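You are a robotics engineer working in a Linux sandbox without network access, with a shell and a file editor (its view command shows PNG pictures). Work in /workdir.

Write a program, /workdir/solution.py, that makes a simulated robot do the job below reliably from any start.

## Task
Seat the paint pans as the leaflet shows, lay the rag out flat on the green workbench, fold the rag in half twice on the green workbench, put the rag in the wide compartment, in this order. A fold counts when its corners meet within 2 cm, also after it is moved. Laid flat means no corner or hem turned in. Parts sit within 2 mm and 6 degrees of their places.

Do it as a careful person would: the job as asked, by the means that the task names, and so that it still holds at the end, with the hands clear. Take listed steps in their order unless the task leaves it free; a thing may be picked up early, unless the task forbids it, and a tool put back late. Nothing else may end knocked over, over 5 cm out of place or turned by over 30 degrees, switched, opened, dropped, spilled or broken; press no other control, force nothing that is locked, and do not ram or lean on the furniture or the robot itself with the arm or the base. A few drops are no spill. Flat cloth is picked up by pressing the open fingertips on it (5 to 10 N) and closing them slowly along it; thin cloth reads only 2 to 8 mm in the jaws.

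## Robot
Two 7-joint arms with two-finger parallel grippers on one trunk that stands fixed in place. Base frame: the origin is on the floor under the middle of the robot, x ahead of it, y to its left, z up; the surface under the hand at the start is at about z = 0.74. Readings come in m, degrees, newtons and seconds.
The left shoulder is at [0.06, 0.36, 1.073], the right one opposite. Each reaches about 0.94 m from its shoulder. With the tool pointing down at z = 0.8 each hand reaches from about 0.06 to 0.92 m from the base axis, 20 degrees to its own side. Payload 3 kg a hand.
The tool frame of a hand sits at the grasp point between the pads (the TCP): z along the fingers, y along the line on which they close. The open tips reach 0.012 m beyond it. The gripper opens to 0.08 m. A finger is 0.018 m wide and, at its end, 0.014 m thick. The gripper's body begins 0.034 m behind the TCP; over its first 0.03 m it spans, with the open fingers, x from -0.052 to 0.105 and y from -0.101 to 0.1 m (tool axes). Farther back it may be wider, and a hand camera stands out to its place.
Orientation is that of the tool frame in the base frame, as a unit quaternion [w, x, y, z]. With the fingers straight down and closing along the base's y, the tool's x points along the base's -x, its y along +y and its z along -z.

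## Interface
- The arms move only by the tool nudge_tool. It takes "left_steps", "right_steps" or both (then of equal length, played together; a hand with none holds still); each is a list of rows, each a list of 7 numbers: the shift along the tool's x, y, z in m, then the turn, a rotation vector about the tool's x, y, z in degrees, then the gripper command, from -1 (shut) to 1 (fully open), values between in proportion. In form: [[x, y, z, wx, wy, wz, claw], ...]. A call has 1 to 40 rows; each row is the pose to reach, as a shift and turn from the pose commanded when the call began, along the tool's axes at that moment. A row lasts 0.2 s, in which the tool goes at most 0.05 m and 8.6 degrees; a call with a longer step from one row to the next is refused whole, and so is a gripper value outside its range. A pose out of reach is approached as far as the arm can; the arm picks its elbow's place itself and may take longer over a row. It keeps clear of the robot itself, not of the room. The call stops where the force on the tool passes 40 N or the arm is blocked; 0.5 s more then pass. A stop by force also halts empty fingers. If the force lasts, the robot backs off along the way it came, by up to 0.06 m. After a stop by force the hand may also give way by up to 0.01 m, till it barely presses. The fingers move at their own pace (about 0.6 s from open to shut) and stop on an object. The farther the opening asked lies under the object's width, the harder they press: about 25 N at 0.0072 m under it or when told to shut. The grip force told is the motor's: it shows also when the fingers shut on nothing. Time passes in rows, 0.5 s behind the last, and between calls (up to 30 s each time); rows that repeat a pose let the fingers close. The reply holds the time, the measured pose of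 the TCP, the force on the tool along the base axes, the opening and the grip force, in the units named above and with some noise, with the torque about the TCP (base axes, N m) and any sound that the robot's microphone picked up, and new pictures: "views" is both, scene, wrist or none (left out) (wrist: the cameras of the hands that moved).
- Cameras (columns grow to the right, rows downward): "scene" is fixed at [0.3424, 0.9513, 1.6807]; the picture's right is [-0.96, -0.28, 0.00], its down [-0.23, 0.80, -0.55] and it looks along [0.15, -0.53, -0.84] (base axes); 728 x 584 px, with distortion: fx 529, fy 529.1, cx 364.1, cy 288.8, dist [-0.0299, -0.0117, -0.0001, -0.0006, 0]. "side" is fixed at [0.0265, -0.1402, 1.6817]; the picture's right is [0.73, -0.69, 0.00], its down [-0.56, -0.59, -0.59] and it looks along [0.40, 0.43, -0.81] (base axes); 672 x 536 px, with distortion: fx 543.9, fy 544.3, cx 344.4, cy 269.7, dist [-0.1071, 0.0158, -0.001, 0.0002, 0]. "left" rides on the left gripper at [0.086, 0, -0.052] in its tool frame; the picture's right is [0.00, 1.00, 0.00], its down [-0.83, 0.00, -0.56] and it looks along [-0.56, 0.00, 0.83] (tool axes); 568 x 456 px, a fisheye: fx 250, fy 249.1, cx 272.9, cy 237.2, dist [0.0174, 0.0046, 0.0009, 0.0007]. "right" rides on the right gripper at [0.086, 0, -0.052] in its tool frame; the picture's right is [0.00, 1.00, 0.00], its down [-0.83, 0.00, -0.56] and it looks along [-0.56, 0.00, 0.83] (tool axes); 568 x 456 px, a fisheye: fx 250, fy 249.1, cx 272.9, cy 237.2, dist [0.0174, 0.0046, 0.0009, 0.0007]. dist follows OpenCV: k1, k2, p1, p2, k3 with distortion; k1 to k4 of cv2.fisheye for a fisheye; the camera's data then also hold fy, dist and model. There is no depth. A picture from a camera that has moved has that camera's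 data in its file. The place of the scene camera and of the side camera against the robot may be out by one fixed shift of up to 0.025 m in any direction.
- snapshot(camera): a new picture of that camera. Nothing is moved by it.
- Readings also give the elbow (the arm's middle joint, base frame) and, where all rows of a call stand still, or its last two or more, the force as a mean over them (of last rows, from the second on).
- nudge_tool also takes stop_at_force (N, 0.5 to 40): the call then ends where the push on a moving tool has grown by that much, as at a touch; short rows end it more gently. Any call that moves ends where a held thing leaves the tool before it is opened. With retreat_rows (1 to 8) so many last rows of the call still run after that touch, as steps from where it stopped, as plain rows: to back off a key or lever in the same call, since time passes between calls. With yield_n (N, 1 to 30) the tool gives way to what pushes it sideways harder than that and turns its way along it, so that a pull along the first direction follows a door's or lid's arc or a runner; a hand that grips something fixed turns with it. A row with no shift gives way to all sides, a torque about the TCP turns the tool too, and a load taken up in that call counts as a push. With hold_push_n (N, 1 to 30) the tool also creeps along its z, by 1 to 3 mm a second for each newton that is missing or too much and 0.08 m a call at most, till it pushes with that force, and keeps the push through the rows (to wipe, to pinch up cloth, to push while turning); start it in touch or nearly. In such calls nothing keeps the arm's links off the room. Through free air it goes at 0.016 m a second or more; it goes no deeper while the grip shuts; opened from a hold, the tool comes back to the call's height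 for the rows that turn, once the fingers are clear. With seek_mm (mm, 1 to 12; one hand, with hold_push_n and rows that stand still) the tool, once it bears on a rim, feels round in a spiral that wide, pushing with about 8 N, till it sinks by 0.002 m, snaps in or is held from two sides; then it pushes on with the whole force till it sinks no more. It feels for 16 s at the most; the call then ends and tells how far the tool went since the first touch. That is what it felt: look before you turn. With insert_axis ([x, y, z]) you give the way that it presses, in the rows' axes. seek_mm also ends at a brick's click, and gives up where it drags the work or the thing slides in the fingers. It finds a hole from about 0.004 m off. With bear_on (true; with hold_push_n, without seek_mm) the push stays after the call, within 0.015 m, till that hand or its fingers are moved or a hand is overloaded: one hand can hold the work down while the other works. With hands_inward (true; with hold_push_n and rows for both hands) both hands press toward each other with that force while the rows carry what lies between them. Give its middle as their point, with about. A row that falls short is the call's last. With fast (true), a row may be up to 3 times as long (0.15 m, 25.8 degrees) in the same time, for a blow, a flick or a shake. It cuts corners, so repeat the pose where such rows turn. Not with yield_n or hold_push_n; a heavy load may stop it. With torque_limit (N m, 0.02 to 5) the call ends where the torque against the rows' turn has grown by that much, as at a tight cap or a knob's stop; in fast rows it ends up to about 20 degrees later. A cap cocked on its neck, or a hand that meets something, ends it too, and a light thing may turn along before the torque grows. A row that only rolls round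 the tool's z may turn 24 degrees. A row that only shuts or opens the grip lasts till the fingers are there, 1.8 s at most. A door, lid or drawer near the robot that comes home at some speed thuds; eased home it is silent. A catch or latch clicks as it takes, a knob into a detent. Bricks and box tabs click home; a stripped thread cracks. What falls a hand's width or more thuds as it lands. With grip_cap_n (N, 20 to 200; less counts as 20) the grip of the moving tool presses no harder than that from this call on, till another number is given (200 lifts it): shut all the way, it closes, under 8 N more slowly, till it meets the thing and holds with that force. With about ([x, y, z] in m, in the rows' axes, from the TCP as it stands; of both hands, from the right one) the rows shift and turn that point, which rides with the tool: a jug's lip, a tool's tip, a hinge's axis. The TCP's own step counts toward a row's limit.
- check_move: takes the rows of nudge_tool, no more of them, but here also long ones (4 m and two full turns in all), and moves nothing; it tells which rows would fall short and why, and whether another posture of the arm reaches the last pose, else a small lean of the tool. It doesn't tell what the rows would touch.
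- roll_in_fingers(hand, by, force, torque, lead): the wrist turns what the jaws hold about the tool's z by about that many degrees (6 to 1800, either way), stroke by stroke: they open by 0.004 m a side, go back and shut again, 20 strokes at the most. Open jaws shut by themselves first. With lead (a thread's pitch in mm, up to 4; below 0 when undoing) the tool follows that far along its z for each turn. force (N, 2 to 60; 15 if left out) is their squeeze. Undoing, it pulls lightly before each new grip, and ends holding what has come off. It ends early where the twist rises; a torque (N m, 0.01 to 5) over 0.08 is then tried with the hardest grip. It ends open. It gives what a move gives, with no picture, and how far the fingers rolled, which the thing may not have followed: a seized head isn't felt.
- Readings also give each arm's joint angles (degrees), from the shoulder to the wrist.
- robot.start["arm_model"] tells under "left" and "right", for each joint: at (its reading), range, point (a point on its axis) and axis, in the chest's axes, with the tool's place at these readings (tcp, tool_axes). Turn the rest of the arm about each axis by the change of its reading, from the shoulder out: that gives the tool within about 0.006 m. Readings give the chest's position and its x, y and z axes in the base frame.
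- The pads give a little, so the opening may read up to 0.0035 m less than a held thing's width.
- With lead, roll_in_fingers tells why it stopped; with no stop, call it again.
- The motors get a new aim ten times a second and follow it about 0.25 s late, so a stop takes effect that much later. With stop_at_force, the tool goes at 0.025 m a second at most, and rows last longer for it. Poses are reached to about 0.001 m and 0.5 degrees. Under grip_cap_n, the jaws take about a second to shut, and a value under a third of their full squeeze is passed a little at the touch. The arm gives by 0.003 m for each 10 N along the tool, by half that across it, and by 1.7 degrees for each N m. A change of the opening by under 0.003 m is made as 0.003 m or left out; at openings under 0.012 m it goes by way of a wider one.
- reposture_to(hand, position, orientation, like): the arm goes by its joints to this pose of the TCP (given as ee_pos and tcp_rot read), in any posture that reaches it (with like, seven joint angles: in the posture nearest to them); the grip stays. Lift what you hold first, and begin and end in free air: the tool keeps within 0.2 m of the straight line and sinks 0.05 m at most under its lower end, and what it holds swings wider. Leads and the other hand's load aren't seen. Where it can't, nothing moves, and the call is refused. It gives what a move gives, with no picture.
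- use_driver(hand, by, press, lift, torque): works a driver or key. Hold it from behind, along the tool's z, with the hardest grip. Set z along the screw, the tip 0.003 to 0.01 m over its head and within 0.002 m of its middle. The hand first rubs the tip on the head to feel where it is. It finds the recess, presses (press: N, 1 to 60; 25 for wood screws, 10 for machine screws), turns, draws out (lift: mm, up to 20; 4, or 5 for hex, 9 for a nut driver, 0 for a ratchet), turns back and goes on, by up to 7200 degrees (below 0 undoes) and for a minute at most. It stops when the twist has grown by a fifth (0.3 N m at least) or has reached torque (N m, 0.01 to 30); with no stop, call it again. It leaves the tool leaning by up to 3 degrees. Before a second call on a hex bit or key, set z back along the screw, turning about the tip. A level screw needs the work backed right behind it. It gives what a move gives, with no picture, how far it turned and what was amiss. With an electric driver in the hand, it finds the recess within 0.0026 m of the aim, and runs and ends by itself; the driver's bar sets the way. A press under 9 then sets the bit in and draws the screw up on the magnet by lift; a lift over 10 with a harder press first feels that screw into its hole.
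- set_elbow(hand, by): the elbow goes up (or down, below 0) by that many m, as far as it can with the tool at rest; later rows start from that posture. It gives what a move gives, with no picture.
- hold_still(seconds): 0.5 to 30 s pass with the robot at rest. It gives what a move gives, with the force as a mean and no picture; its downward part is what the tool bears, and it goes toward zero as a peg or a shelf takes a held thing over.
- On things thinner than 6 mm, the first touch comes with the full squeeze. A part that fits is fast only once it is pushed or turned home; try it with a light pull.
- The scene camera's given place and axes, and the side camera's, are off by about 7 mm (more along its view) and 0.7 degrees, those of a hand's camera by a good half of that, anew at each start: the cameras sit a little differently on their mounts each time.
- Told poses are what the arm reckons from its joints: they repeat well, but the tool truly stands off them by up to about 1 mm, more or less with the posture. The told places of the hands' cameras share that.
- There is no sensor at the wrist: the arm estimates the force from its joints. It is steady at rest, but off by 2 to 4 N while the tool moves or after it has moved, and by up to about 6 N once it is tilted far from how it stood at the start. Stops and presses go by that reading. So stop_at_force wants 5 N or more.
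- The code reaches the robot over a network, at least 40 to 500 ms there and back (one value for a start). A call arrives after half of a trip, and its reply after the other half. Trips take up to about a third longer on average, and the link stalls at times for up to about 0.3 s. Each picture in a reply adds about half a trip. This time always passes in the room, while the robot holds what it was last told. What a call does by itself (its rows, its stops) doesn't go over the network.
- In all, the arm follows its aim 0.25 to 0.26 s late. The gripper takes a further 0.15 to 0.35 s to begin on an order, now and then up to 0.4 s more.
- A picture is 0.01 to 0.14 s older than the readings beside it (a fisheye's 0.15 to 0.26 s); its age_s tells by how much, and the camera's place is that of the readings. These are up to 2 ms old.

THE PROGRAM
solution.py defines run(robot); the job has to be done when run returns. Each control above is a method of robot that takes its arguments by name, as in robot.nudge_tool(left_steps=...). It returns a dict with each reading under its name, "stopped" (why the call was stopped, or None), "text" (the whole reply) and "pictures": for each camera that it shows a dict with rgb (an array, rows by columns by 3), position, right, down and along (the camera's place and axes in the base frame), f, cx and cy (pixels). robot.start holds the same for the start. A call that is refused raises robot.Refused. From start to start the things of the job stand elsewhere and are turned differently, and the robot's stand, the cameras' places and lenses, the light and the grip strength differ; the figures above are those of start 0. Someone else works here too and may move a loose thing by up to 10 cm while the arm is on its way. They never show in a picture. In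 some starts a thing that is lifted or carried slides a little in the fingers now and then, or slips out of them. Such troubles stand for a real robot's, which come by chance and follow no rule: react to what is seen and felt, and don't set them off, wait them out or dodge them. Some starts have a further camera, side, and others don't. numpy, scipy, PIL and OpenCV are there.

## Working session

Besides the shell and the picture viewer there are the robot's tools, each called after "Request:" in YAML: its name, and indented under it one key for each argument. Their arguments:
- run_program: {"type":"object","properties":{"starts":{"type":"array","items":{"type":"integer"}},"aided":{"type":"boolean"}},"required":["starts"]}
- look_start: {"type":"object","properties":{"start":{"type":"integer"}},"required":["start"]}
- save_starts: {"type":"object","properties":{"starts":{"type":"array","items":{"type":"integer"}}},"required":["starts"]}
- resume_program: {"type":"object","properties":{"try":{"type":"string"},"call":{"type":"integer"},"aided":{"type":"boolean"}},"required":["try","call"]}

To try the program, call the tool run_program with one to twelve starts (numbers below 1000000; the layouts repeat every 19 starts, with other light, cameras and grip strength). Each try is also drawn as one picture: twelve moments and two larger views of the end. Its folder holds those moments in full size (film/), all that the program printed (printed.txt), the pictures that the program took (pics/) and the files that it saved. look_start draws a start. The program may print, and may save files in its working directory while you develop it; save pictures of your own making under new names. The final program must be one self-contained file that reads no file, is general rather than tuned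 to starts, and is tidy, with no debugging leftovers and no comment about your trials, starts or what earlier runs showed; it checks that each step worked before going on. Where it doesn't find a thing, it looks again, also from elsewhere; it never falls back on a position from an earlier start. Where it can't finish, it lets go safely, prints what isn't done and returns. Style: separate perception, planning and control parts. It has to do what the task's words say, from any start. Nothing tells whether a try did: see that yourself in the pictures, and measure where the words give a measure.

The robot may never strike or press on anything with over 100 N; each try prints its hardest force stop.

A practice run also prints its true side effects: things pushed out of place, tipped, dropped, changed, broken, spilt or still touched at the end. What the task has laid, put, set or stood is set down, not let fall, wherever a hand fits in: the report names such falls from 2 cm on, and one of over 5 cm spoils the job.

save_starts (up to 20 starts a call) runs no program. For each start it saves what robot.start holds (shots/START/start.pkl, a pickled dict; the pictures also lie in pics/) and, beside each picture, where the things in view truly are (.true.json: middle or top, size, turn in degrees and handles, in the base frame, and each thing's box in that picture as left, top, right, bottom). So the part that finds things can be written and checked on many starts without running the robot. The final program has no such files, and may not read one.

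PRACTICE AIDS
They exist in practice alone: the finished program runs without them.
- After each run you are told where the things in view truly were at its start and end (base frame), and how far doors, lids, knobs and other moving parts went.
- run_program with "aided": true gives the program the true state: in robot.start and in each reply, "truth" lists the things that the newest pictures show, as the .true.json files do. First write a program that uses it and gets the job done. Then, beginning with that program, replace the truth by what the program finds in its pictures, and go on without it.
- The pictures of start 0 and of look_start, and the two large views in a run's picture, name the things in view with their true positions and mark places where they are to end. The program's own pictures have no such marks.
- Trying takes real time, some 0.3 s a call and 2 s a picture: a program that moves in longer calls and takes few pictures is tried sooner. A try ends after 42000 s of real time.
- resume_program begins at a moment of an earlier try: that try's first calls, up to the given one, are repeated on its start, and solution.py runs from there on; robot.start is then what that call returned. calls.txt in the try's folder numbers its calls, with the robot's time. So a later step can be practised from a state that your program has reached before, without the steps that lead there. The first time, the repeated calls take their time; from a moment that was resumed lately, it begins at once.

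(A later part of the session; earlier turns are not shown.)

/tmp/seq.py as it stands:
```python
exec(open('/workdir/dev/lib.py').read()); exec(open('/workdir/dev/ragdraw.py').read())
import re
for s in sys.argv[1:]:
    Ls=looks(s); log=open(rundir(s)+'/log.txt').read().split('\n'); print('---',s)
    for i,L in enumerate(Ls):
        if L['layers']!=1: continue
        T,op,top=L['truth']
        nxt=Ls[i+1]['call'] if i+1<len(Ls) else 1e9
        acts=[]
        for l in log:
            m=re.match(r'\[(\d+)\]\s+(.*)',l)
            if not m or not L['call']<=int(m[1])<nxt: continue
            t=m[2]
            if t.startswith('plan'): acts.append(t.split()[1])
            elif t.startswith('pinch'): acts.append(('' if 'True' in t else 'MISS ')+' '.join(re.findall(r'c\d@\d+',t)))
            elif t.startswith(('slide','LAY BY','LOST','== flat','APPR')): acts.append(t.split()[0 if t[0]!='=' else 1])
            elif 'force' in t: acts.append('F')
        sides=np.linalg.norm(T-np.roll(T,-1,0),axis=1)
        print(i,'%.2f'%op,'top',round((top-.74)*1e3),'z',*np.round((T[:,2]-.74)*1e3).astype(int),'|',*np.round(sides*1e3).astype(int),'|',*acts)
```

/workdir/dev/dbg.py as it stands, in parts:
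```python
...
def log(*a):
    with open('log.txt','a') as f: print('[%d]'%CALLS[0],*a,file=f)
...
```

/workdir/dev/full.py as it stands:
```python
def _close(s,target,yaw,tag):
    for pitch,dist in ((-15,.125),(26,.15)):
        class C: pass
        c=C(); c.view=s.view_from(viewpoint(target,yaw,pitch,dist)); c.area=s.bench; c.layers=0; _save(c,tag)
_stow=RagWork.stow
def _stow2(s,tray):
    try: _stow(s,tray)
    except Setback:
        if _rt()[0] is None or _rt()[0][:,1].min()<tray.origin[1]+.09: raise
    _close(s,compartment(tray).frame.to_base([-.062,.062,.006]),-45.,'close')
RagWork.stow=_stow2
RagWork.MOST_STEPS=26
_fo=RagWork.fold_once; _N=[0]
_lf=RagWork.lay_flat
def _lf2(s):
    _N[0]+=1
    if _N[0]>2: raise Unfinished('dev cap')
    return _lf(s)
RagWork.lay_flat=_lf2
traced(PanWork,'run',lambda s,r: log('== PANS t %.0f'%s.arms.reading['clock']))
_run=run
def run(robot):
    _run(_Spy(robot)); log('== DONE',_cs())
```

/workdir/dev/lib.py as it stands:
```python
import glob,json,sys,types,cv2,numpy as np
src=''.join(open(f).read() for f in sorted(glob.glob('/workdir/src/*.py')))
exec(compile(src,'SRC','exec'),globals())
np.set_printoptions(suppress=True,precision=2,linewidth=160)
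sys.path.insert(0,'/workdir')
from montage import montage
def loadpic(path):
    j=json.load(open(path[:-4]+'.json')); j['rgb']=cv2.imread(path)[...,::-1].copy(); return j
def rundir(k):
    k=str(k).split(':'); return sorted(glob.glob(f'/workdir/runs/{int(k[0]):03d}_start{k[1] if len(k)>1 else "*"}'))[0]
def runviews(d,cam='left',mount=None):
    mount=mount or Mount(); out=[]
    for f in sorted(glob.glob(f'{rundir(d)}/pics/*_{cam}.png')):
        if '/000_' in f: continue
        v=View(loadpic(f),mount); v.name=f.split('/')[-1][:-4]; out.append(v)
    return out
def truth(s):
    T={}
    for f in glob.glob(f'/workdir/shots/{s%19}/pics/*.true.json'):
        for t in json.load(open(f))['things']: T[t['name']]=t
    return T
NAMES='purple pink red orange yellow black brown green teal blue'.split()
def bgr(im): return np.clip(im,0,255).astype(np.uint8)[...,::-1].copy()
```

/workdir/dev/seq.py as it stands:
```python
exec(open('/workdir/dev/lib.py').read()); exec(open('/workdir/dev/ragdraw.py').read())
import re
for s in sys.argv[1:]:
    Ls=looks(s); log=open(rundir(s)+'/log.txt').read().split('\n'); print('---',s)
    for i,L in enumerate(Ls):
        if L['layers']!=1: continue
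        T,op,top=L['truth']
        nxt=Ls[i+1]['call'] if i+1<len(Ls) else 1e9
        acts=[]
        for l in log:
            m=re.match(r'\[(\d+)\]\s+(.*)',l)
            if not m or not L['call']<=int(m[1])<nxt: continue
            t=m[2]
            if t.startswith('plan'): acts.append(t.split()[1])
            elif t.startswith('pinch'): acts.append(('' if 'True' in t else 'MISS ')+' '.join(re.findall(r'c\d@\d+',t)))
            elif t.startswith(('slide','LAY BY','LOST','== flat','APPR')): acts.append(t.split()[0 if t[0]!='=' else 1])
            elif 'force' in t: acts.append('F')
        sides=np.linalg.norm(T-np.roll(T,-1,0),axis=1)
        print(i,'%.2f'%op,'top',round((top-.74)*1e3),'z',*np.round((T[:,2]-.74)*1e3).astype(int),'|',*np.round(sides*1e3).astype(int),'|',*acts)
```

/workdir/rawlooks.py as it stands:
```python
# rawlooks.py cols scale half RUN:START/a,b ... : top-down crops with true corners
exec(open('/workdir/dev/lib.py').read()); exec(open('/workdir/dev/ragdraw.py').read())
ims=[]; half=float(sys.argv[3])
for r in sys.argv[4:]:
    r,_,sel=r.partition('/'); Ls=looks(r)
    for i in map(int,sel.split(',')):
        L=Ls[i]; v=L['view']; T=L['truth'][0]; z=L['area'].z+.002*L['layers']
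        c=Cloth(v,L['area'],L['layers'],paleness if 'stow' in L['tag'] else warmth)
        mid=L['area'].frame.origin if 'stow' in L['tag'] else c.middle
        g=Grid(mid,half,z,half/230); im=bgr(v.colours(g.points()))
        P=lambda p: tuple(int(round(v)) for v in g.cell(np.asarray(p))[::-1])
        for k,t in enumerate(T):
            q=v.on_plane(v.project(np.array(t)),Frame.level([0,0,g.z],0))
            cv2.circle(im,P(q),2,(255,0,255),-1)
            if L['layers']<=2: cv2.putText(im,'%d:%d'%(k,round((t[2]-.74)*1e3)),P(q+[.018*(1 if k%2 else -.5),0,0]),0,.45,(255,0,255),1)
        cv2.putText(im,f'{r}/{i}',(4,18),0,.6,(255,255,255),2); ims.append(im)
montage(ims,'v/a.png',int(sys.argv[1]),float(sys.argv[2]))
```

Request:
run_program:
  starts: [38,41,43,45,46,47,50,51,52,54,55,56]
  aided: true

```text
start 38: the program ran to its end; ended at 829 s after 416 calls; force stops 0; side effects: none; picture: runs/058_start38/film.png
truly, at the start (base frame, m): yellow paint pan middle [0.408, 0.63, 0.756], turned 1.0 degrees; orange paint pan middle [0.345, 0.548, 0.756], turned 3.0 degrees; red paint pan middle [0.401, 0.475, 0.756], turned 6.0 degrees; pink paint pan middle [0.329, 0.401, 0.756], turned 2.0 degrees; purple paint pan middle [0.328, 0.757, 0.756], turned 31.0 degrees; blue paint pan middle [0.397, 0.383, 0.756], turned 150.0 degrees; teal paint pan middle [0.408, 0.548, 0.756], turned -3.0 degrees; green paint pan middle [0.321, 0.486, 0.756], turned 91.0 degrees; brown paint pan middle [0.306, 0.652, 0.751], turned -180.0 degrees; black paint pan middle [0.417, 0.722, 0.756], turned -11.0 degrees; rag middle [0.475, 0.019, 0.766], its own corners [[0.517, 0.038, 0.741], [0.443, 0.127, 0.742], [0.529, 0.08, 0.78], [0.473, -0.075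, 0.741]], 19% lying open; green workbench top [0.707, 0.518, 0.74], turned 90.0 degrees; wide compartment top [0.577, 0.641, 0.755], turned 90.0 degrees; paint board middle [0.515, 0.548, 0.75], turned -90.0 degrees; sketch box middle [0.577, 0.548, 0.761], turned -90.0 degrees
truly, at the end (base frame, m): yellow paint pan middle [0.631, 0.498, 0.762], turned -90.0 degrees; orange paint pan middle [0.631, 0.464, 0.762], turned -90.0 degrees; red paint pan middle [0.631, 0.431, 0.762], turned -90.0 degrees; pink paint pan middle [0.631, 0.396, 0.762], turned -90.0 degrees; purple paint pan middle [0.63, 0.362, 0.762], turned -90.0 degrees; blue paint pan middle [0.529, 0.499, 0.762], turned 90.0 degrees; teal paint pan middle [0.528, 0.465, 0.762], turned -90.0 degrees; green paint pan middle [0.529, 0.431, 0.762], turned 90.0 degrees; brown paint pan middle [0.528, 0.397, 0.762], turned 90.0 degrees; black paint pan middle [0.528, 0.363, 0.762], turned -90.0 degrees; rag middle [0.58, 0.649, 0.759], its own corners [[0.498, 0.718, 0.756], [0.495, 0.717, 0.757], [0.497, 0.713, 0.762], [0.498, 0.705, 0.77]], 26% lying open; green workbench top [0.707, 0.518, 0.74], turned 90.0 degrees; wide compartment top [0.576, 0.641, 0.755], turned 90.0 degrees; paint board middle [0.515, 0.548, 0.75], turned -90.0 degrees; sketch box middle [0.576, 0.548, 0.761], turned -90.0 degrees; paint leaflet middle [0.845, 0.513, 0.873], turned -91.0 degrees
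The pans are seated, and the rag lies folded in the wide compartment.

start 41: the program ran to its end; ended at 888 s after 421 calls; force stops 0; side effects: none; picture: runs/058_start41/film.png
truly, at the start (base frame, m): yellow paint pan middle [0.358, 0.63, 0.756], turned 1.0 degrees; orange paint pan middle [0.261, 0.528, 0.754], turned 137.0 degrees; red paint pan middle [0.358, 0.466, 0.756], turned 0.0 degrees; pink paint pan middle [0.258, 0.408, 0.751], turned -179.0 degrees; purple paint pan middle [0.279, 0.675, 0.756], turned 11.0 degrees; blue paint pan middle [0.319, 0.38, 0.756], turned -174.0 degrees; teal paint pan middle [0.346, 0.535, 0.756], turned 19.0 degrees; green paint pan middle [0.295, 0.466, 0.756], turned -1.0 degrees; brown paint pan middle [0.284, 0.591, 0.756], turned 123.0 degrees; black paint pan middle [0.37, 0.746, 0.756], turned -3.0 degrees; rag middle [0.409, 0.065, 0.765], its own corners [[0.459, 0.087, 0.744], [0.407, 0.179, 0.741], [0.473, 0.113, 0.772], [0.418, -0.047, 0.741]], 20% lying open; green workbench top [0.657, 0.518, 0.74], turned 90.0 degrees; wide compartment top [0.527, 0.641, 0.755], turned 90.0 degrees
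truly, at the end (base frame, m): yellow paint pan middle [0.584, 0.494, 0.762], turned -92.0 degrees; orange paint pan middle [0.583, 0.459, 0.762], turned -92.0 degrees; red paint pan middle [0.582, 0.425, 0.762], turned -92.0 degrees; pink paint pan middle [0.581, 0.391, 0.762], turned 89.0 degrees; purple paint pan middle [0.58, 0.357, 0.762], turned -91.0 degrees; blue paint pan middle [0.481, 0.495, 0.762], turned 88.0 degrees; teal paint pan middle [0.481, 0.462, 0.762], turned -92.0 degrees; green paint pan middle [0.48, 0.428, 0.762], turned -92.0 degrees; brown paint pan middle [0.479, 0.394, 0.762], turned 88.0 degrees; black paint pan middle [0.477, 0.36, 0.762], turned -92.0 degrees; rag middle [0.536, 0.641, 0.759], its own corners [[0.456, 0.699, 0.765], [0.455, 0.711, 0.756], [0.453, 0.709, 0.757], [0.455, 0.709, 0.759]], 27% lying open; green workbench top [0.657, 0.518, 0.74], turned 90.0 degrees; wide compartment top [0.532, 0.637, 0.755], turned 88.0 degrees; paint board middle [0.465, 0.548, 0.75], turned -90.0 degrees; sketch box middle [0.529, 0.544, 0.761], turned -92.0 degrees; paint leaflet middle [0.805, 0.445, 0.873], turned -85.0 degrees
The pans are seated, and the rag lies folded in the wide compartment.

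start 43: the program ran to its end; ended at 899 s after 500 calls; force stops 0; side effects: none; picture: runs/058_start43/film.png
truly, at the start (base frame, m): yellow paint pan middle [0.408, 0.73, 0.756], turned 1.0 degrees; orange paint pan middle [0.361, 0.651, 0.756], turned -3.0 degrees; red paint pan middle [0.408, 0.566, 0.756], turned 0.0 degrees; pink paint pan middle [0.307, 0.489, 0.753], turned 128.0 degrees; purple paint pan middle [0.335, 0.851, 0.756], turned -179.0 degrees; blue paint pan middle [0.408, 0.484, 0.756], turned 3.0 degrees; teal paint pan middle [0.408, 0.648, 0.756], turned -3.0 degrees; green paint pan middle [0.345, 0.566, 0.756], turned -1.0 degrees; brown paint pan middle [0.311, 0.763, 0.753], turned -22.0 degrees; black paint pan middle [0.409, 0.859, 0.756], turned -35.0 degrees; rag middle [0.544, 0.139, 0.765], its own corners [[0.593, 0.138, 0.741], [0.554, 0.255, 0.754], [0.568, 0.145, 0.792], [0.53, 0.005, 0.741]], 23% lying open; green workbench top [0.707, 0.618, 0.74], turned 90.0 degrees; wide compartment top [0.577, 0.742, 0.755], turned 90.0 degrees; blue t-shirt middle [0.765, -0.229, 0.735], its own corners (two of the hem, then the upper outer ends) [[0.77, -0.148, 0.702], [0.788, -0.224, 0.701], [0.667, -0.245, 0.701], [0.838, -0.168, 0.703]], the middle of its top edge [0.712, -0.321, 0.702], 17% lying open
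truly, at the end (base frame, m): yellow paint pan middle [0.632, 0.598, 0.762], turned -90.0 degrees; orange paint pan middle [0.632, 0.564, 0.762], turned -90.0 degrees; red paint pan middle [0.632, 0.53, 0.762], turned -90.0 degrees; pink paint pan middle [0.632, 0.496, 0.762], turned -90.0 degrees; purple paint pan middle [0.632, 0.463, 0.762], turned 90.0 degrees; blue paint pan middle [0.53, 0.598, 0.762], turned -90.0 degrees; teal paint pan middle [0.53, 0.564, 0.762], turned -90.0 degrees; green paint pan middle [0.531, 0.53, 0.762], turned -90.0 degrees; brown paint pan middle [0.53, 0.496, 0.762], turned -90.0 degrees; black paint pan middle [0.53, 0.463, 0.762], turned 90.0 degrees; rag middle [0.582, 0.746, 0.759], its own corners [[0.503, 0.809, 0.766], [0.496, 0.808, 0.759], [0.505, 0.816, 0.758], [0.502, 0.818, 0.756]], 27% lying open; green workbench top [0.707, 0.618, 0.74], turned 90.0 degrees; wide compartment top [0.577, 0.741, 0.755], turned 90.0 degrees; paint board middle [0.515, 0.648, 0.75], turned -90.0 degrees; sketch box middle [0.576, 0.648, 0.761], turned -90.0 degrees; paint leaflet middle [0.851, 0.619, 0.873], turned -89.0 degrees
The pans are seated, and the rag lies folded in the wide compartment.

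start 45: the program ran to its end; ended at 653 s after 336 calls; force stops 0; side effects: none; picture: runs/058_start45/film.png
truly, at the start (base frame, m): yellow paint pan middle [0.404, 0.643, 0.756], turned 103.0 degrees; orange paint pan middle [0.351, 0.557, 0.756], turned -175.0 degrees; red paint pan middle [0.408, 0.466, 0.756], turned 0.0 degrees; pink paint pan middle [0.345, 0.384, 0.756], turned 2.0 degrees; purple paint pan middle [0.323, 0.745, 0.756], turned 81.0 degrees; blue paint pan middle [0.408, 0.384, 0.756], turned 3.0 degrees; teal paint pan middle [0.408, 0.548, 0.756], turned -3.0 degrees; green paint pan middle [0.345, 0.466, 0.756], turned -1.0 degrees; brown paint pan middle [0.314, 0.685, 0.754], turned -35.0 degrees; black paint pan middle [0.336, 0.614, 0.756], turned -92.0 degrees; rag middle [0.537, 0.063, 0.766], its own corners [[0.587, 0.079, 0.743], [0.516, 0.135, 0.741], [0.585, 0.132, 0.791], [0.545, -0.049, 0.741]], 20% lying open; green workbench top [0.707, 0.518, 0.74], turned 90.0 degrees; wide compartment top [0.577, 0.642, 0.755], turned 90.0 degrees; paint board middle [0.515, 0.548, 0.75], turned -90.0 degrees; sketch box middle [0.577, 0.548, 0.761], turned -90.0 degrees
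truly, at the end (base frame, m): yellow paint pan middle [0.633, 0.498, 0.762], turned 90.0 degrees; orange paint pan middle [0.632, 0.466, 0.762], turned 90.0 degrees; red paint pan middle [0.633, 0.431, 0.762], turned -90.0 degrees; pink paint pan middle [0.633, 0.397, 0.762], turned -90.0 degrees; purple paint pan middle [0.632, 0.363, 0.762], turned 91.0 degrees; blue paint pan middle [0.53, 0.499, 0.762], turned -90.0 degrees; teal paint pan middle [0.531, 0.466, 0.762], turned -90.0 degrees; green paint pan middle [0.53, 0.43, 0.762], turned -90.0 degrees; brown paint pan middle [0.531, 0.396, 0.762], turned -90.0 degrees; black paint pan middle [0.53, 0.363, 0.762], turned -90.0 degrees; rag middle [0.578, 0.646, 0.759], its own corners [[0.495, 0.715, 0.756], [0.494, 0.717, 0.759], [0.494, 0.707, 0.76], [0.5, 0.708, 0.763]], 27% lying open; green workbench top [0.707, 0.518, 0.74], turned 90.0 degrees; wide compartment top [0.577, 0.641, 0.755], turned 90.0 degrees; paint board middle [0.515, 0.548, 0.75], turned -90.0 degrees; sketch box middle [0.577, 0.548, 0.761], turned -90.0 degrees; paint leaflet middle [0.844, 0.563, 0.873], turned -84.0 degrees
The pans are seated, and the rag lies folded in the wide compartment.

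start 46: the program ran to its end; ended at 775 s after 391 calls; force stops 0; side effects: none; picture: runs/058_start46/film.png
truly, at the start (base frame, m): yellow paint pan middle [0.36, 0.608, 0.756], turned 86.0 degrees; orange paint pan middle [0.295, 0.498, 0.756], turned 3.0 degrees; red paint pan middle [0.358, 0.416, 0.756], turned 0.0 degrees; pink paint pan middle [0.295, 0.334, 0.756], turned 2.0 degrees; purple paint pan middle [0.261, 0.642, 0.754], turned 108.0 degrees; blue paint pan middle [0.358, 0.334, 0.756], turned 3.0 degrees; teal paint pan middle [0.362, 0.481, 0.756], turned 106.0 degrees; green paint pan middle [0.273, 0.419, 0.756], turned 75.0 degrees; brown paint pan middle [0.272, 0.567, 0.756], turned -100.0 degrees; black paint pan middle [0.294, 0.709, 0.756], turned -126.0 degrees; rag middle [0.52, -0.003, 0.766], its own corners [[0.584, 0.018, 0.749], [0.508, 0.092, 0.75], [0.579, 0.038, 0.804], [0.539, -0.109, 0.741]], 20% lying open; green workbench top [0.657, 0.468, 0.74], turned 90.0 degrees; wide compartment top [0.527, 0.592, 0.755], turned 90.0 degrees
truly, at the end (base frame, m): yellow paint pan middle [0.583, 0.448, 0.762], turned 90.0 degrees; orange paint pan middle [0.583, 0.414, 0.762], turned -90.0 degrees; red paint pan middle [0.582, 0.38, 0.762], turned -90.0 degrees; pink paint pan middle [0.583, 0.346, 0.762], turned -90.0 degrees; purple paint pan middle [0.583, 0.313, 0.762], turned 90.0 degrees; blue paint pan middle [0.481, 0.448, 0.762], turned -90.0 degrees; teal paint pan middle [0.482, 0.414, 0.762], turned 90.0 degrees; green paint pan middle [0.481, 0.381, 0.762], turned -90.0 degrees; brown paint pan middle [0.481, 0.346, 0.762], turned -90.0 degrees; black paint pan middle [0.481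, 0.313, 0.762], turned 89.0 degrees; rag middle [0.529, 0.605, 0.759], its own corners [[0.448, 0.672, 0.756], [0.442, 0.666, 0.757], [0.446, 0.669, 0.761], [0.444, 0.651, 0.762]], 26% lying open; green workbench top [0.657, 0.468, 0.74], turned 90.0 degrees; wide compartment top [0.527, 0.591, 0.755], turned 90.0 degrees; paint board middle [0.465, 0.498, 0.75], turned -90.0 degrees; sketch box middle [0.527, 0.497, 0.761], turned -90.0 degrees; paint leaflet middle [0.797, 0.424, 0.873], turned -95.0 degrees
The pans are seated, and the rag lies folded in the wide compartment.

start 47: the program ran to its end; ended at 1074 s after 519 calls; force stops 0; side effects: none; picture: runs/058_start47/film.png
truly, at the start (base frame, m): yellow paint pan middle [0.358, 0.68, 0.756], turned 1.0 degrees; orange paint pan middle [0.351, 0.761, 0.756], turned -89.0 degrees; red paint pan middle [0.358, 0.516, 0.756], turned 0.0 degrees; pink paint pan middle [0.295, 0.434, 0.756], turned 2.0 degrees; purple paint pan middle [0.261, 0.806, 0.753], turned -17.0 degrees; blue paint pan middle [0.358, 0.434, 0.756], turned 3.0 degrees; teal paint pan middle [0.343, 0.617, 0.756], turned -92.0 degrees; green paint pan middle [0.294, 0.5, 0.756], turned 37.0 degrees; brown paint pan middle [0.295, 0.68, 0.756], turned 0.0 degrees; black paint pan middle [0.358, 0.817, 0.756], turned -84.0 degrees; rag middle [0.504, 0.161, 0.765], its own corners [[0.563, 0.161, 0.755], [0.487, 0.246, 0.756], [0.531, 0.178, 0.814], [0.497, 0.042, 0.741]], 22% lying open; green workbench top [0.657, 0.568, 0.74], turned 90.0 degrees; wide compartment top [0.527, 0.692, 0.755], turned 90.0 degrees; paint board middle [0.465, 0.598, 0.75], turned -90.0 degrees; sketch box middle [0.527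, 0.598, 0.761], turned -90.0 degrees
truly, at the end (base frame, m): yellow paint pan middle [0.589, 0.549, 0.762], turned -90.0 degrees; orange paint pan middle [0.589, 0.516, 0.762], turned -90.0 degrees; red paint pan middle [0.589, 0.481, 0.762], turned -90.0 degrees; pink paint pan middle [0.589, 0.448, 0.762], turned 90.0 degrees; purple paint pan middle [0.59, 0.414, 0.762], turned -90.0 degrees; blue paint pan middle [0.488, 0.55, 0.762], turned -90.0 degrees; teal paint pan middle [0.488, 0.516, 0.762], turned -90.0 degrees; green paint pan middle [0.488, 0.481, 0.762], turned -89.0 degrees; brown paint pan middle [0.488, 0.447, 0.762], turned -89.0 degrees; black paint pan middle [0.488, 0.414, 0.762], turned -90.0 degrees; rag middle [0.539, 0.696, 0.763], its own corners [[0.48, 0.78, 0.759], [0.454, 0.764, 0.756], [0.461, 0.771, 0.762], [0.464, 0.744, 0.773]], 26% lying open; green workbench top [0.657, 0.568, 0.74], turned 90.0 degrees; wide compartment top [0.533, 0.692, 0.755], turned 90.0 degrees; paint board middle [0.465, 0.598, 0.75], turned -90.0 degrees; sketch box middle [0.533, 0.599, 0.761], turned -90.0 degrees; paint leaflet middle [0.805, 0.569, 0.873], turned -91.0 degrees
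The pans are seated, and the rag lies folded in the wide compartment.

start 50: the program ran to its end; ended at 785 s after 363 calls; force stops 0; side effects: none; picture: runs/058_start50/film.png
truly, at the start (base frame, m): yellow paint pan middle [0.351, 0.723, 0.756], turned -44.0 degrees; orange paint pan middle [0.295, 0.648, 0.756], turned 3.0 degrees; red paint pan middle [0.358, 0.566, 0.756], turned 0.0 degrees; pink paint pan middle [0.295, 0.484, 0.756], turned 2.0 degrees; purple paint pan middle [0.254, 0.855, 0.747], turned 180.0 degrees; blue paint pan middle [0.373, 0.497, 0.756], turned 12.0 degrees; teal paint pan middle [0.356, 0.619, 0.756], turned -99.0 degrees; green paint pan middle [0.295, 0.566, 0.756], turned -1.0 degrees; brown paint pan middle [0.261, 0.717, 0.753], turned 37.0 degrees; black paint pan middle [0.328, 0.861, 0.756], turned 180.0 degrees; rag middle [0.463, 0.134, 0.766], its own corners [[0.511, 0.163, 0.745], [0.444, 0.236, 0.741], [0.508, 0.188, 0.777], [0.481, 0.026, 0.741]], 19% lying open; green workbench top [0.657, 0.618, 0.74], turned 90.0 degrees; wide compartment top [0.527, 0.741, 0.755], turned 90.0 degrees
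truly, at the end (base frame, m): yellow paint pan middle [0.582, 0.598, 0.762], turned -90.0 degrees; orange paint pan middle [0.582, 0.564, 0.762], turned -90.0 degrees; red paint pan middle [0.582, 0.53, 0.762], turned -90.0 degrees; pink paint pan middle [0.582, 0.495, 0.762], turned -90.0 degrees; purple paint pan middle [0.582, 0.462, 0.762], turned 90.0 degrees; blue paint pan middle [0.48, 0.598, 0.762], turned -91.0 degrees; teal paint pan middle [0.48, 0.564, 0.762], turned -90.0 degrees; green paint pan middle [0.48, 0.53, 0.762], turned -90.0 degrees; brown paint pan middle [0.481, 0.496, 0.762], turned -90.0 degrees; black paint pan middle [0.48, 0.462, 0.762], turned 90.0 degrees; rag middle [0.533, 0.746, 0.759], its own corners [[0.45, 0.812, 0.76], [0.45, 0.813, 0.756], [0.453, 0.812, 0.764], [0.448, 0.809, 0.761]], 26% lying open; green workbench top [0.657, 0.618, 0.74], turned 90.0 degrees; wide compartment top [0.527, 0.741, 0.755], turned 90.0 degrees; paint board middle [0.465, 0.648, 0.75], turned -90.0 degrees; sketch box middle [0.527, 0.647, 0.761], turned -90.0 degrees; paint leaflet middle [0.773, 0.568, 0.873], turned -90.0 degrees
The pans are seated, and the rag lies folded in the wide compartment.

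start 51: the program ran to its end; ended at 714 s after 362 calls; force stops 0; side effects: none; picture: runs/058_start51/film.png
truly, at the start (base frame, m): yellow paint pan middle [0.358, 0.68, 0.756], turned 1.0 degrees; orange paint pan middle [0.295, 0.598, 0.756], turned 3.0 degrees; red paint pan middle [0.358, 0.516, 0.756], turned 0.0 degrees; pink paint pan middle [0.295, 0.434, 0.756], turned 2.0 degrees; purple paint pan middle [0.294, 0.816, 0.756], turned 74.0 degrees; blue paint pan middle [0.358, 0.434, 0.756], turned 3.0 degrees; teal paint pan middle [0.365, 0.582, 0.756], turned 50.0 degrees; green paint pan middle [0.281, 0.516, 0.756], turned 75.0 degrees; brown paint pan middle [0.249, 0.642, 0.747], turned -179.0 degrees; black paint pan middle [0.358, 0.762, 0.756], turned -2.0 degrees; rag middle [0.483, 0.084, 0.768], its own corners [[0.53, 0.105, 0.743], [0.457, 0.174, 0.741], [0.527, 0.156, 0.792], [0.473, -0.025, 0.741]], 20% lying open; green workbench top [0.657, 0.568, 0.74], turned 90.0 degrees; wide compartment top [0.527, 0.692, 0.755], turned 90.0 degrees
truly, at the end (base frame, m): yellow paint pan middle [0.582, 0.547, 0.762], turned -90.0 degrees; orange paint pan middle [0.582, 0.513, 0.762], turned -90.0 degrees; red paint pan middle [0.582, 0.479, 0.762], turned -90.0 degrees; pink paint pan middle [0.582, 0.446, 0.762], turned -90.0 degrees; purple paint pan middle [0.582, 0.411, 0.762], turned -90.0 degrees; blue paint pan middle [0.48, 0.548, 0.762], turned -91.0 degrees; teal paint pan middle [0.48, 0.514, 0.762], turned -90.0 degrees; green paint pan middle [0.48, 0.48, 0.762], turned 90.0 degrees; brown paint pan middle [0.48, 0.445, 0.762], turned 90.0 degrees; black paint pan middle [0.48, 0.412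, 0.762], turned -91.0 degrees; rag middle [0.524, 0.701, 0.759], its own corners [[0.441, 0.763, 0.762], [0.44, 0.751, 0.765], [0.437, 0.761, 0.756], [0.438, 0.762, 0.757]], 27% lying open; green workbench top [0.657, 0.568, 0.74], turned 90.0 degrees; wide compartment top [0.527, 0.69, 0.755], turned 90.0 degrees; paint board middle [0.465, 0.598, 0.75], turned -90.0 degrees; sketch box middle [0.526, 0.597, 0.761], turned -90.0 degrees; paint leaflet middle [0.777, 0.536, 0.873], turned -89.0 degrees
The pans are seated, and the rag lies folded in the wide compartment.

start 52: the program ran to its end; ended at 1090 s after 464 calls; force stops 0; side effects: none; picture: runs/058_start52/film.png
truly, at the start (base frame, m): yellow paint pan middle [0.351, 0.71, 0.756], turned 91.0 degrees; orange paint pan middle [0.293, 0.787, 0.756], turned -102.0 degrees; red paint pan middle [0.358, 0.577, 0.756], turned 90.0 degrees; pink paint pan middle [0.295, 0.484, 0.756], turned 2.0 degrees; purple paint pan middle [0.259, 0.86, 0.753], turned 108.0 degrees; blue paint pan middle [0.358, 0.484, 0.756], turned 3.0 degrees; teal paint pan middle [0.358, 0.648, 0.756], turned -3.0 degrees; green paint pan middle [0.258, 0.567, 0.753], turned 57.0 degrees; brown paint pan middle [0.295, 0.73, 0.756], turned 0.0 degrees; black paint pan middle [0.368, 0.83, 0.756], turned 96.0 degrees; rag middle [0.47, 0.1, 0.763], its own corners [[0.512, 0.124, 0.741], [0.423, 0.209, 0.752], [0.482, 0.105, 0.788], [0.483, -0.026, 0.741]], 25% lying open; green workbench top [0.657, 0.618, 0.74], turned 90.0 degrees; wide compartment top [0.527, 0.741, 0.755], turned 90.0 degrees
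truly, at the end (base frame, m): yellow paint pan middle [0.582, 0.598, 0.762], turned 90.0 degrees; orange paint pan middle [0.582, 0.564, 0.762], turned -90.0 degrees; red paint pan middle [0.582, 0.531, 0.762], turned 90.0 degrees; pink paint pan middle [0.583, 0.496, 0.762], turned -90.0 degrees; purple paint pan middle [0.582, 0.462, 0.762], turned 90.0 degrees; blue paint pan middle [0.48, 0.598, 0.762], turned -90.0 degrees; teal paint pan middle [0.481, 0.565, 0.762], turned -91.0 degrees; green paint pan middle [0.481, 0.531, 0.762], turned -90.0 degrees; brown paint pan middle [0.482, 0.497, 0.762], turned -90.0 degrees; black paint pan middle [0.48, 0.463, 0.762], turned -90.0 degrees; rag middle [0.53, 0.749, 0.759], its own corners [[0.444, 0.81, 0.757], [0.446, 0.814, 0.757], [0.446, 0.811, 0.763], [0.446, 0.811, 0.756]], 27% lying open; green workbench top [0.657, 0.618, 0.74], turned 90.0 degrees; wide compartment top [0.527, 0.741, 0.755], turned 90.0 degrees; paint board middle [0.465, 0.648, 0.75], turned -90.0 degrees; sketch box middle [0.527, 0.648, 0.761], turned -90.0 degrees; paint leaflet middle [0.799, 0.593, 0.873], turned -89.0 degrees
The pans are seated, and the rag lies folded in the wide compartment.

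start 54: the program ran to its end; ended at 703 s after 334 calls; force stops 0; side effects: none; picture: runs/058_start54/film.png
truly, at the start (base frame, m): yellow paint pan middle [0.408, 0.73, 0.756], turned 1.0 degrees; orange paint pan middle [0.309, 0.629, 0.753], turned 67.0 degrees; red paint pan middle [0.408, 0.566, 0.756], turned 0.0 degrees; pink paint pan middle [0.345, 0.484, 0.756], turned 2.0 degrees; purple paint pan middle [0.343, 0.825, 0.756], turned 126.0 degrees; blue paint pan middle [0.411, 0.507, 0.756], turned 82.0 degrees; teal paint pan middle [0.408, 0.648, 0.756], turned -3.0 degrees; green paint pan middle [0.345, 0.566, 0.756], turned -1.0 degrees; brown paint pan middle [0.361, 0.691, 0.756], turned 176.0 degrees; black paint pan middle [0.408, 0.812, 0.756], turned -2.0 degrees; rag middle [0.52, 0.154, 0.767], its own corners [[0.57, 0.168, 0.751], [0.513, 0.259, 0.742], [0.578, 0.207, 0.774], [0.569, 0.047, 0.742]], 20% lying open; green workbench top [0.707, 0.618, 0.74], turned 90.0 degrees; wide compartment top [0.577, 0.741, 0.755], turned 90.0 degrees; blue t-shirt middle [0.765, -0.229, 0.735], its own corners (two of the hem, then the upper outer ends) [[0.77, -0.148, 0.702], [0.788, -0.224, 0.701], [0.667, -0.245, 0.701], [0.838, -0.168, 0.703]], the middle of its top edge [0.712, -0.321, 0.702], 17% lying open
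truly, at the end (base frame, m): yellow paint pan middle [0.633, 0.597, 0.762], turned -90.0 degrees; orange paint pan middle [0.632, 0.563, 0.762], turned -90.0 degrees; red paint pan middle [0.632, 0.529, 0.762], turned -90.0 degrees; pink paint pan middle [0.632, 0.495, 0.762], turned -90.0 degrees; purple paint pan middle [0.633, 0.461, 0.762], turned 89.0 degrees; blue paint pan middle [0.53, 0.598, 0.762], turned 89.0 degrees; teal paint pan middle [0.531, 0.564, 0.762], turned -91.0 degrees; green paint pan middle [0.53, 0.53, 0.762], turned -90.0 degrees; brown paint pan middle [0.53, 0.495, 0.762], turned 90.0 degrees; black paint pan middle [0.53, 0.462, 0.762], turned -90.0 degrees; rag middle [0.581, 0.747, 0.759], its own corners [[0.496, 0.814, 0.757], [0.494, 0.812, 0.756], [0.498, 0.804, 0.762], [0.499, 0.81, 0.759]], 27% lying open; green workbench top [0.707, 0.618, 0.74], turned 90.0 degrees; wide compartment top [0.577, 0.74, 0.755], turned 90.0 degrees; paint board middle [0.515, 0.648, 0.75], turned -90.0 degrees; sketch box middle [0.577, 0.647, 0.761], turned -90.0 degrees; paint leaflet middle [0.834, 0.657, 0.873], turned -89.0 degrees
The pans are seated, and the rag lies folded in the wide compartment.

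start 55: the program ran to its end; ended at 1329 s after 573 calls; force stops 0; side effects: none; picture: runs/058_start55/film.png
truly, at the start (base frame, m): yellow paint pan middle [0.458, 0.68, 0.756], turned 1.0 degrees; orange paint pan middle [0.395, 0.598, 0.756], turned 3.0 degrees; red paint pan middle [0.458, 0.516, 0.756], turned 0.0 degrees; pink paint pan middle [0.364, 0.439, 0.755], turned 68.0 degrees; purple paint pan middle [0.405, 0.795, 0.756], turned 77.0 degrees; blue paint pan middle [0.458, 0.434, 0.756], turned 3.0 degrees; teal paint pan middle [0.458, 0.598, 0.756], turned -3.0 degrees; green paint pan middle [0.36, 0.519, 0.752], turned -180.0 degrees; brown paint pan middle [0.36, 0.705, 0.753], turned -27.0 degrees; black paint pan middle [0.458, 0.762, 0.756], turned -2.0 degrees; rag middle [0.51, 0.124, 0.768], its own corners [[0.561, 0.139, 0.743], [0.503, 0.202, 0.76], [0.581, 0.139, 0.794], [0.533, 0.0, 0.741]], 21% lying open; green workbench top [0.757, 0.568, 0.74], turned 90.0 degrees; wide compartment top [0.627, 0.692, 0.755], turned 90.0 degrees; paint board middle [0.565, 0.598, 0.75], turned -90.0 degrees; sketch box middle [0.627, 0.598, 0.761], turned -90.0 degrees
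truly, at the end (base frame, m): yellow paint pan middle [0.68, 0.546, 0.762], turned 89.0 degrees; orange paint pan middle [0.68, 0.512, 0.762], turned -91.0 degrees; red paint pan middle [0.679, 0.478, 0.762], turned -91.0 degrees; pink paint pan middle [0.678, 0.445, 0.762], turned -91.0 degrees; purple paint pan middle [0.678, 0.411, 0.762], turned -91.0 degrees; blue paint pan middle [0.578, 0.549, 0.762], turned -91.0 degrees; teal paint pan middle [0.577, 0.514, 0.762], turned -91.0 degrees; green paint pan middle [0.577, 0.48, 0.762], turned 89.0 degrees; brown paint pan middle [0.577, 0.446, 0.762], turned -90.0 degrees; black paint pan middle [0.576, 0.412, 0.762], turned -90.0 degrees; rag middle [0.636, 0.692, 0.76], its own corners [[0.557, 0.757, 0.766], [0.554, 0.754, 0.765], [0.558, 0.754, 0.776], [0.557, 0.76, 0.764]], 26% lying open; green workbench top [0.757, 0.568, 0.74], turned 90.0 degrees; wide compartment top [0.627, 0.69, 0.755], turned 89.0 degrees; paint board middle [0.565, 0.598, 0.75], turned -90.0 degrees; sketch box middle [0.625, 0.596, 0.761], turned -91.0 degrees; paint leaflet middle [0.893, 0.633, 0.873], turned -87.0 degrees
The pans are seated, and the rag lies folded in the wide compartment.

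start 56: the program ran to its end; ended at 798 s after 380 calls; force stops 0; side effects: none; picture: runs/058_start56/film.png
truly, at the start (base frame, m): yellow paint pan middle [0.358, 0.68, 0.756], turned 1.0 degrees; orange paint pan middle [0.295, 0.598, 0.756], turned 3.0 degrees; red paint pan middle [0.358, 0.516, 0.756], turned 0.0 degrees; pink paint pan middle [0.295, 0.434, 0.756], turned 2.0 degrees; purple paint pan middle [0.262, 0.807, 0.753], turned -10.0 degrees; blue paint pan middle [0.358, 0.434, 0.756], turned 3.0 degrees; teal paint pan middle [0.358, 0.598, 0.756], turned -3.0 degrees; green paint pan middle [0.291, 0.53, 0.756], turned 87.0 degrees; brown paint pan middle [0.303, 0.707, 0.756], turned -21.0 degrees; black paint pan middle [0.331, 0.807, 0.756], turned 47.0 degrees; rag middle [0.442, 0.09, 0.762], its own corners [[0.488, 0.095, 0.741], [0.459, 0.203, 0.749], [0.449, 0.103, 0.786], [0.429, -0.042, 0.741]], 26% lying open; green workbench top [0.657, 0.568, 0.74], turned 90.0 degrees; wide compartment top [0.527, 0.691, 0.755], turned 90.0 degrees; paint board middle [0.465, 0.598, 0.75], turned -90.0 degrees; sketch box middle [0.527, 0.598, 0.761], turned -90.0 degrees
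truly, at the end (base frame, m): yellow paint pan middle [0.582, 0.548, 0.762], turned -90.0 degrees; orange paint pan middle [0.582, 0.515, 0.762], turned -90.0 degrees; red paint pan middle [0.581, 0.481, 0.762], turned -90.0 degrees; pink paint pan middle [0.581, 0.447, 0.762], turned -90.0 degrees; purple paint pan middle [0.58, 0.412, 0.762], turned -90.0 degrees; blue paint pan middle [0.479, 0.549, 0.762], turned -90.0 degrees; teal paint pan middle [0.479, 0.515, 0.762], turned -91.0 degrees; green paint pan middle [0.479, 0.481, 0.762], turned 90.0 degrees; brown paint pan middle [0.478, 0.446, 0.762], turned -90.0 degrees; black paint pan middle [0.478, 0.413, 0.762], turned -90.0 degrees; rag middle [0.528, 0.696, 0.759], its own corners [[0.446, 0.764, 0.756], [0.46, 0.768, 0.769], [0.452, 0.767, 0.761], [0.449, 0.765, 0.758]], 26% lying open; green workbench top [0.657, 0.568, 0.74], turned 90.0 degrees; wide compartment top [0.526, 0.691, 0.755], turned 90.0 degrees; paint board middle [0.465, 0.598, 0.75], turned -90.0 degrees; sketch box middle [0.526, 0.598, 0.761], turned -90.0 degrees; paint leaflet middle [0.785, 0.545, 0.873], turned -89.0 degrees
The pans are seated, and the rag lies folded in the wide compartment.
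```

```bash
cd /workdir; [ -f /tmp/seq2.py ] || cp dev/seq2.py dev/seq.py /tmp/; python /tmp/seq2.py 58; grep -h -E "FORCE|APPROACH|TRAVEL|SOUND|stopped" runs/058*/log.txt | sed 's/^\[[0-9]*\] *//; s/[0-9.]\+/N/g' | cut -c1-70 | sort | uniq -c
```

```text
38:  .20h11 .48h21 .98~ 1.00t 1.00 FLATx SETBACK(the rag is not ) .98t .98 FLAT12~t~~ DONE 19
41:  .20s12 .62h31 .97h11 .93h11 .95hx .99t .99 FLAT11~t~ DONE 15
43:  .24s11!L! .35h33 .62h11 .99t .99 FLAT11~t~ DONE 13
45:  .21s21 .36h13 .77h11 .95h11 .99t .99 FLAT11~t~ DONE 12
46:  .21s14 .51h12 .82h11 .95h31 1.00~ .99~ 1.01t 1.00 FLAT11~t~ DONE 22
47:  .22s31 .48h12 .98t .98~ .94h12 .99t .99 FLAT12 SETBACK(the first fold ) .49h23 1.00t 1.00 FLAT12~t~ SETBACK(the rag does no) DONE 42
50:  .19h23 .50h13 .95h21 .96h22 .99t .99 FLAT11~t~ DONE 9
51:  .20s22 .50h11 .97~ .98t .98 FLAT11~t~~ DONE 14
52:  .25s44 .48h22 .62h12 .97~ .99t .99 FLAT11~t SETBACK(the second fold) .31h23 .41h31 .96h12 1.00t 1.00 FLAT12~t~ DONE 7
54:  .19s11 .41h12 .80h11 .98t .98 FLAT11~t~ DONE 11
55: ! .22s21 .29hx .30hx .30s12 .47h31 .81h12 .82h13 .85h13 .84s14 .56h13 .74h21 .98t .99 FLAT11~t~ DONE 13
56:  .26s34 .44h31 .65h11 .97h11 .97~ 1.00t 1.01 FLAT11~t~ DONE 20
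      1 TRAVEL FAILED [('left', '[ N  N N] yN', '[ N  N N] yN'), ('right', '[ 
      1 TRAVEL FAILED [('right', '[N -N N] yN', '[N -N N] yN')]
      1 TRAVEL FAILED [N N N] yaw -N lean [-N  N]
      1 TRAVEL FAILED [N N N] yaw -N lean [N N]
      3 stopped: in row N (left hand): it sank and bears again, or is held fro
      2 stopped: in row N (left hand): the held thing left the tool; the comma
      1 stopped: in row N (right hand): the held thing left the tool; the comm
```

```bash
cd /workdir && cat > dev/chain.py <<'E'
# chain.py RUN : corner gaps along the fold chain of the last round
import sys,glob,re
for d in sorted(glob.glob(f'/workdir/runs/{int(sys.argv[1]):03d}_start*')):
    out=[]
    for l in open(d+'/log.txt'):
        m=re.match(r'\[(\d+)\]\s+(.*)',l); t=m[2] if m else ''
        g=re.search(r'gap (\d+)',t)
        if t.startswith('== flat'): out.append('|F@'+m[1])
        elif t.startswith('look') and g: out.append(t.split()[2]+':'+g[1])
        elif t.startswith('take'): out.append('take%s(%s)'%(t.split()[1][0],t.split()[-1]))
        elif t.startswith('== stowed'): out.append('S@'+m[1]+':'+(g[1] if g else '?'))
        elif t.startswith('== SETB'): out.append('SETBACK')
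        elif t.startswith('LOST') and out: out.append('!')
        elif t.startswith('tamp') and out: out.append('t')
    print(d.split('start')[-1]+':',*out)
E
python dev/chain.py 58
```

```text
38: |F@311 SETBACK t |F@339 L2:5 L2:5 takeT(2.8) L4:14 t L4:14 L4:19 L4:22 takeT(5.0) S@412:19
41: |F@350 L2:4 L2:9 takeT(2.5) L4:11 t L4:12 L4:23 takeT(6.3) S@417:15
43: |F@435 L2:9 L2:13 takeT(2.8) L4:15 t L4:15 L4:18 takeT(6.8) S@496:13
45: |F@269 L2:5 L2:10 takeT(2.8) L4:11 t L4:10 L4:16 takeT(6.4) S@332:12
46: |F@322 L2:13 L2:13 takeT(2.8) L4:17 t L4:17 L4:19 takeT(4.4) S@387:22
47: |F@403 L2:19 SETBACK t |F@450 L2:24 L2:24 takeT(3.3) L4:30 t L4:28 L4:35 takeT(7.9) S@515:42 SETBACK
50: |F@293 L2:8 L2:7 takeT(2.9) L4:8 t L4:8 L4:19 takeT(7.3) S@359:9
51: |F@284 L2:6 L2:6 takeT(2.7) L4:8 t L4:8 L4:14 L4:16 takeT(4.9) S@358:14
52: |F@288 L2:20 L2:24 takeT(2.8) L4:73 t L4:73 SETBACK t |F@395 L2:9 L2:15 takeT(2.8) L4:15 t L4:14 L4:15 takeT(7.7) S@460:7
54: |F@263 L2:6 L2:12 takeT(2.9) L4:9 t L4:8 L4:13 takeT(6.5) S@330:11
55: |F@506 L2:16 L2:17 takeT(2.7) L4:18 t L4:17 L4:18 takeT(7.0) S@569:13
56: |F@310 L2:7 L2:8 takeT(4.8) L4:31 t L4:20 L4:24 takeT(7.0) S@376:20
```

```bash
cd /workdir && for s in 38 41 43 45 46 47 50 51 52 54 55 56; do awk -v s=$s '/== flat/{print s, prev; getline; print "   ",$0; n=1; next} /L2/&&n{print "   ",$0; n=0} /look/{prev=$0}' runs/058_start$s/log.txt | sed 's/  */ /g; s/\[[0-9]*\] //; s/ t [0-9]*$//; s/size //; s/pinch //' | cut -c1-150; done
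```

```text
38 look 4 L1 1.00 [315 311 320 315] open 1.0 0.748 ears FLAT [1 2 4 1] z [1 3 1 8]
 False l [628 148 760] y-132 w0.0 r [446 -56 760] y48 w2.9 c1@158 c2@157
38 look 6 L1 0.98 [309 308 317 307] open 0.98 0.751 ears FLAT [0 0 3 2] z [1 2 1 8]
 True l [622 153 760] y-130 w3.1 r [448 -52 760] y50 w3.5 c1@154 c2@155
 look 7 L2 0.50 [157 316 159 315] gap 5 x [558 554 554 559] y [ 174 172 -144 -143] z [1 4 1 1] top 14
41 look 6 L1 0.99 [314 316 317 308] open 0.98 0.751 ears FLAT [2 7 7 0] z [1 1 1 1]
 True l [598 143 760] y-92 w2.7 r [ 591 -129 760] y88 w2.7 c1@154 c3@158
 look 7 L2 0.51 [314 156 316 157] gap 4 x [559 559 556 555] y [-143 172 173 -143] z [1 1 3 3] top 14
43 look 4 L1 0.99 [313 318 310 313] open 0.98 0.75 ears FLAT [4 4 0 1] z [1 6 1 1]
 True l [548 256 759] y-89 w2.4 r [554 -15 759] y91 w2.8 c2@157 c1@156
 look 5 L2 0.50 [315 154 315 156] gap 9 x [608 612 617 614] y [-44 -44 270 272] z [1 9 1 1] top 18
45 look 5 L1 0.99 [312 314 315 313] open 0.98 0.753 ears FLAT [4 4 3 0] z [1 3 3 2]
 True l [550 151 759] y-88 w2.2 r [ 558 -118 759] y92 w2.8 c0@157 c2@156
 look 6 L2 0.51 [156 318 157 317] gap 5 x [614 617 618 616] y [ 175 173 -142 -141] z [1 4 4 1] top 13
46 look 7 L1 1.00 [317 312 312 316] open 1.0 0.747 ears FLAT [3 4 2 3] z [3 1 1 1]
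 True l [578 95 760] y-134 w2.8 r [390 -99 760] y46 w3.3 c1@157 c2@156
 look 8 L2 0.51 [157 319 154 312] gap 13 x [564 553 566 566] y [ 122 116 -199 -194] z [1 1 7 4] top 15
47 look 6 L1 0.99 [316 315 313 309] open 0.98 0.758 ears FLAT [4 5 1 3] z [ 9 3 1 18]
 True l [560 188 759] y-92 w2.6 r [550 -82 759] y88 w5.0 c0@153 c3@144
 look 7 L2 0.49 [138 315 157 319] gap 19 x [595 585 609 604] y [229 237 -79 -79] z [10 1 1 19] top 34
47 look 10 L1 1.00 [317 311 311 309] open 0.98 0.752 ears FLAT [2 3 3 1] z [ 2 3 1 12]
 True l [614 201 759] y-91 w3.3 r [609 -69 759] y89 w4.3 c0@157 c3@153
 look 11 L2 0.51 [152 323 156 315] gap 24 x [572 552 554 560] y [232 219 -96 -85] z [1 1 1 1] top 16
50 look 5 L1 0.99 [316 311 315 318] open 1.0 0.748 ears FLAT [3 4 1 4] z [3 4 1 6]
 True l [552 256 760] y-89 w2.9 r [555 -14 760] y91 w3.1 c0@154 c3@156
 look 6 L2 0.51 [315 156 318 160] gap 8 x [619 617 611 614] y [273 270 -45 -44] z [3 1 1 8] top 13
51 look 4 L1 0.98 [313 307 311 310] open 0.98 0.749 ears FLAT [4 5 0 3] z [1 1 1 1]
 True l [506 226 759] y-89 w3.0 r [509 -38 759] y91 w2.3 c3@154 c0@155
 look 5 L2 0.50 [315 155 315 156] gap 6 x [551 556 559 554] y [-91 -92 224 221] z [2 1 2 1] top 15
52 look 5 L1 0.99 [316 310 314 317] open 0.99 0.754 ears FLAT [5 1 0 4] z [ 8 2 1 14]
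 True l [579 241 759] y-135 w3.1 r [389 49 759] y45 w3.1 c0@155 c3@152
 look 6 L2 0.50 [313 153 315 158] gap 20 x [611 609 605 607] y [269 271 -44 -38] z [13 1 1 20] top 20
52 look 14 L1 1.00 [314 316 318 312] open 1.0 0.747 ears FLAT [1 6 5 4] z [2 7 1 2]
 True l [613 249 759] y-90 w2.8 r [613 -21 759] y90 w3.4 c3@158 c1@153
 look 15 L2 0.51 [314 159 315 157] gap 9 x [553 555 556 558] y [275 -38 -43 273] z [3 9 1 1] top 11
54 look 4 L1 0.98 [313 315 308 313] open 0.98 0.749 ears FLAT [4 1 5 3] z [1 1 1 2]
 UNWIND left [-20.6, -19.6, -0.5, 147.6, -0.1, 51.7, -51.0]
 look 5 L2 0.50 [318 153 316 157] gap 6 x [555 559 554 554] y [274 270 -42 -41] z [3 1 1 4] top 15
55 look 12 L1 0.99 [316 318 316 303] open 0.99 0.749 ears FLAT [4 4 2 1] z [8 6 4 1]
 True l [547 202 759] y-90 w3.0 r [547 -65 759] y90 w3.0 c0@155 c1@154
 look 13 L2 0.50 [156 312 156 319] gap 16 x [612 616 614 613] y [224 -79 -95 223] z [10 4 1 1] top 13
56 look 6 L1 1.01 [316 311 317 317] open 1.0 0.75 ears FLAT [2 2 4 3] z [4 3 1 1]
 True l [393 198 759] y-45 w2.6 r [582 6 759] y135 w3.0 c3@155 c2@156
 look 7 L2 0.51 [316 160 316 155] gap 7 x [615 615 619 618] y [225 -90 -93 221] z [1 1 2 6] top 15
```

```bash
cd /workdir && python rawlooks.py 5 0.62 .2 58:47/5,6,7,10,11 58:52/4,5,6 58:55/12,13 58:46/7,8 58:38/4,5 58:43/5
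```

```text
(no output)
```

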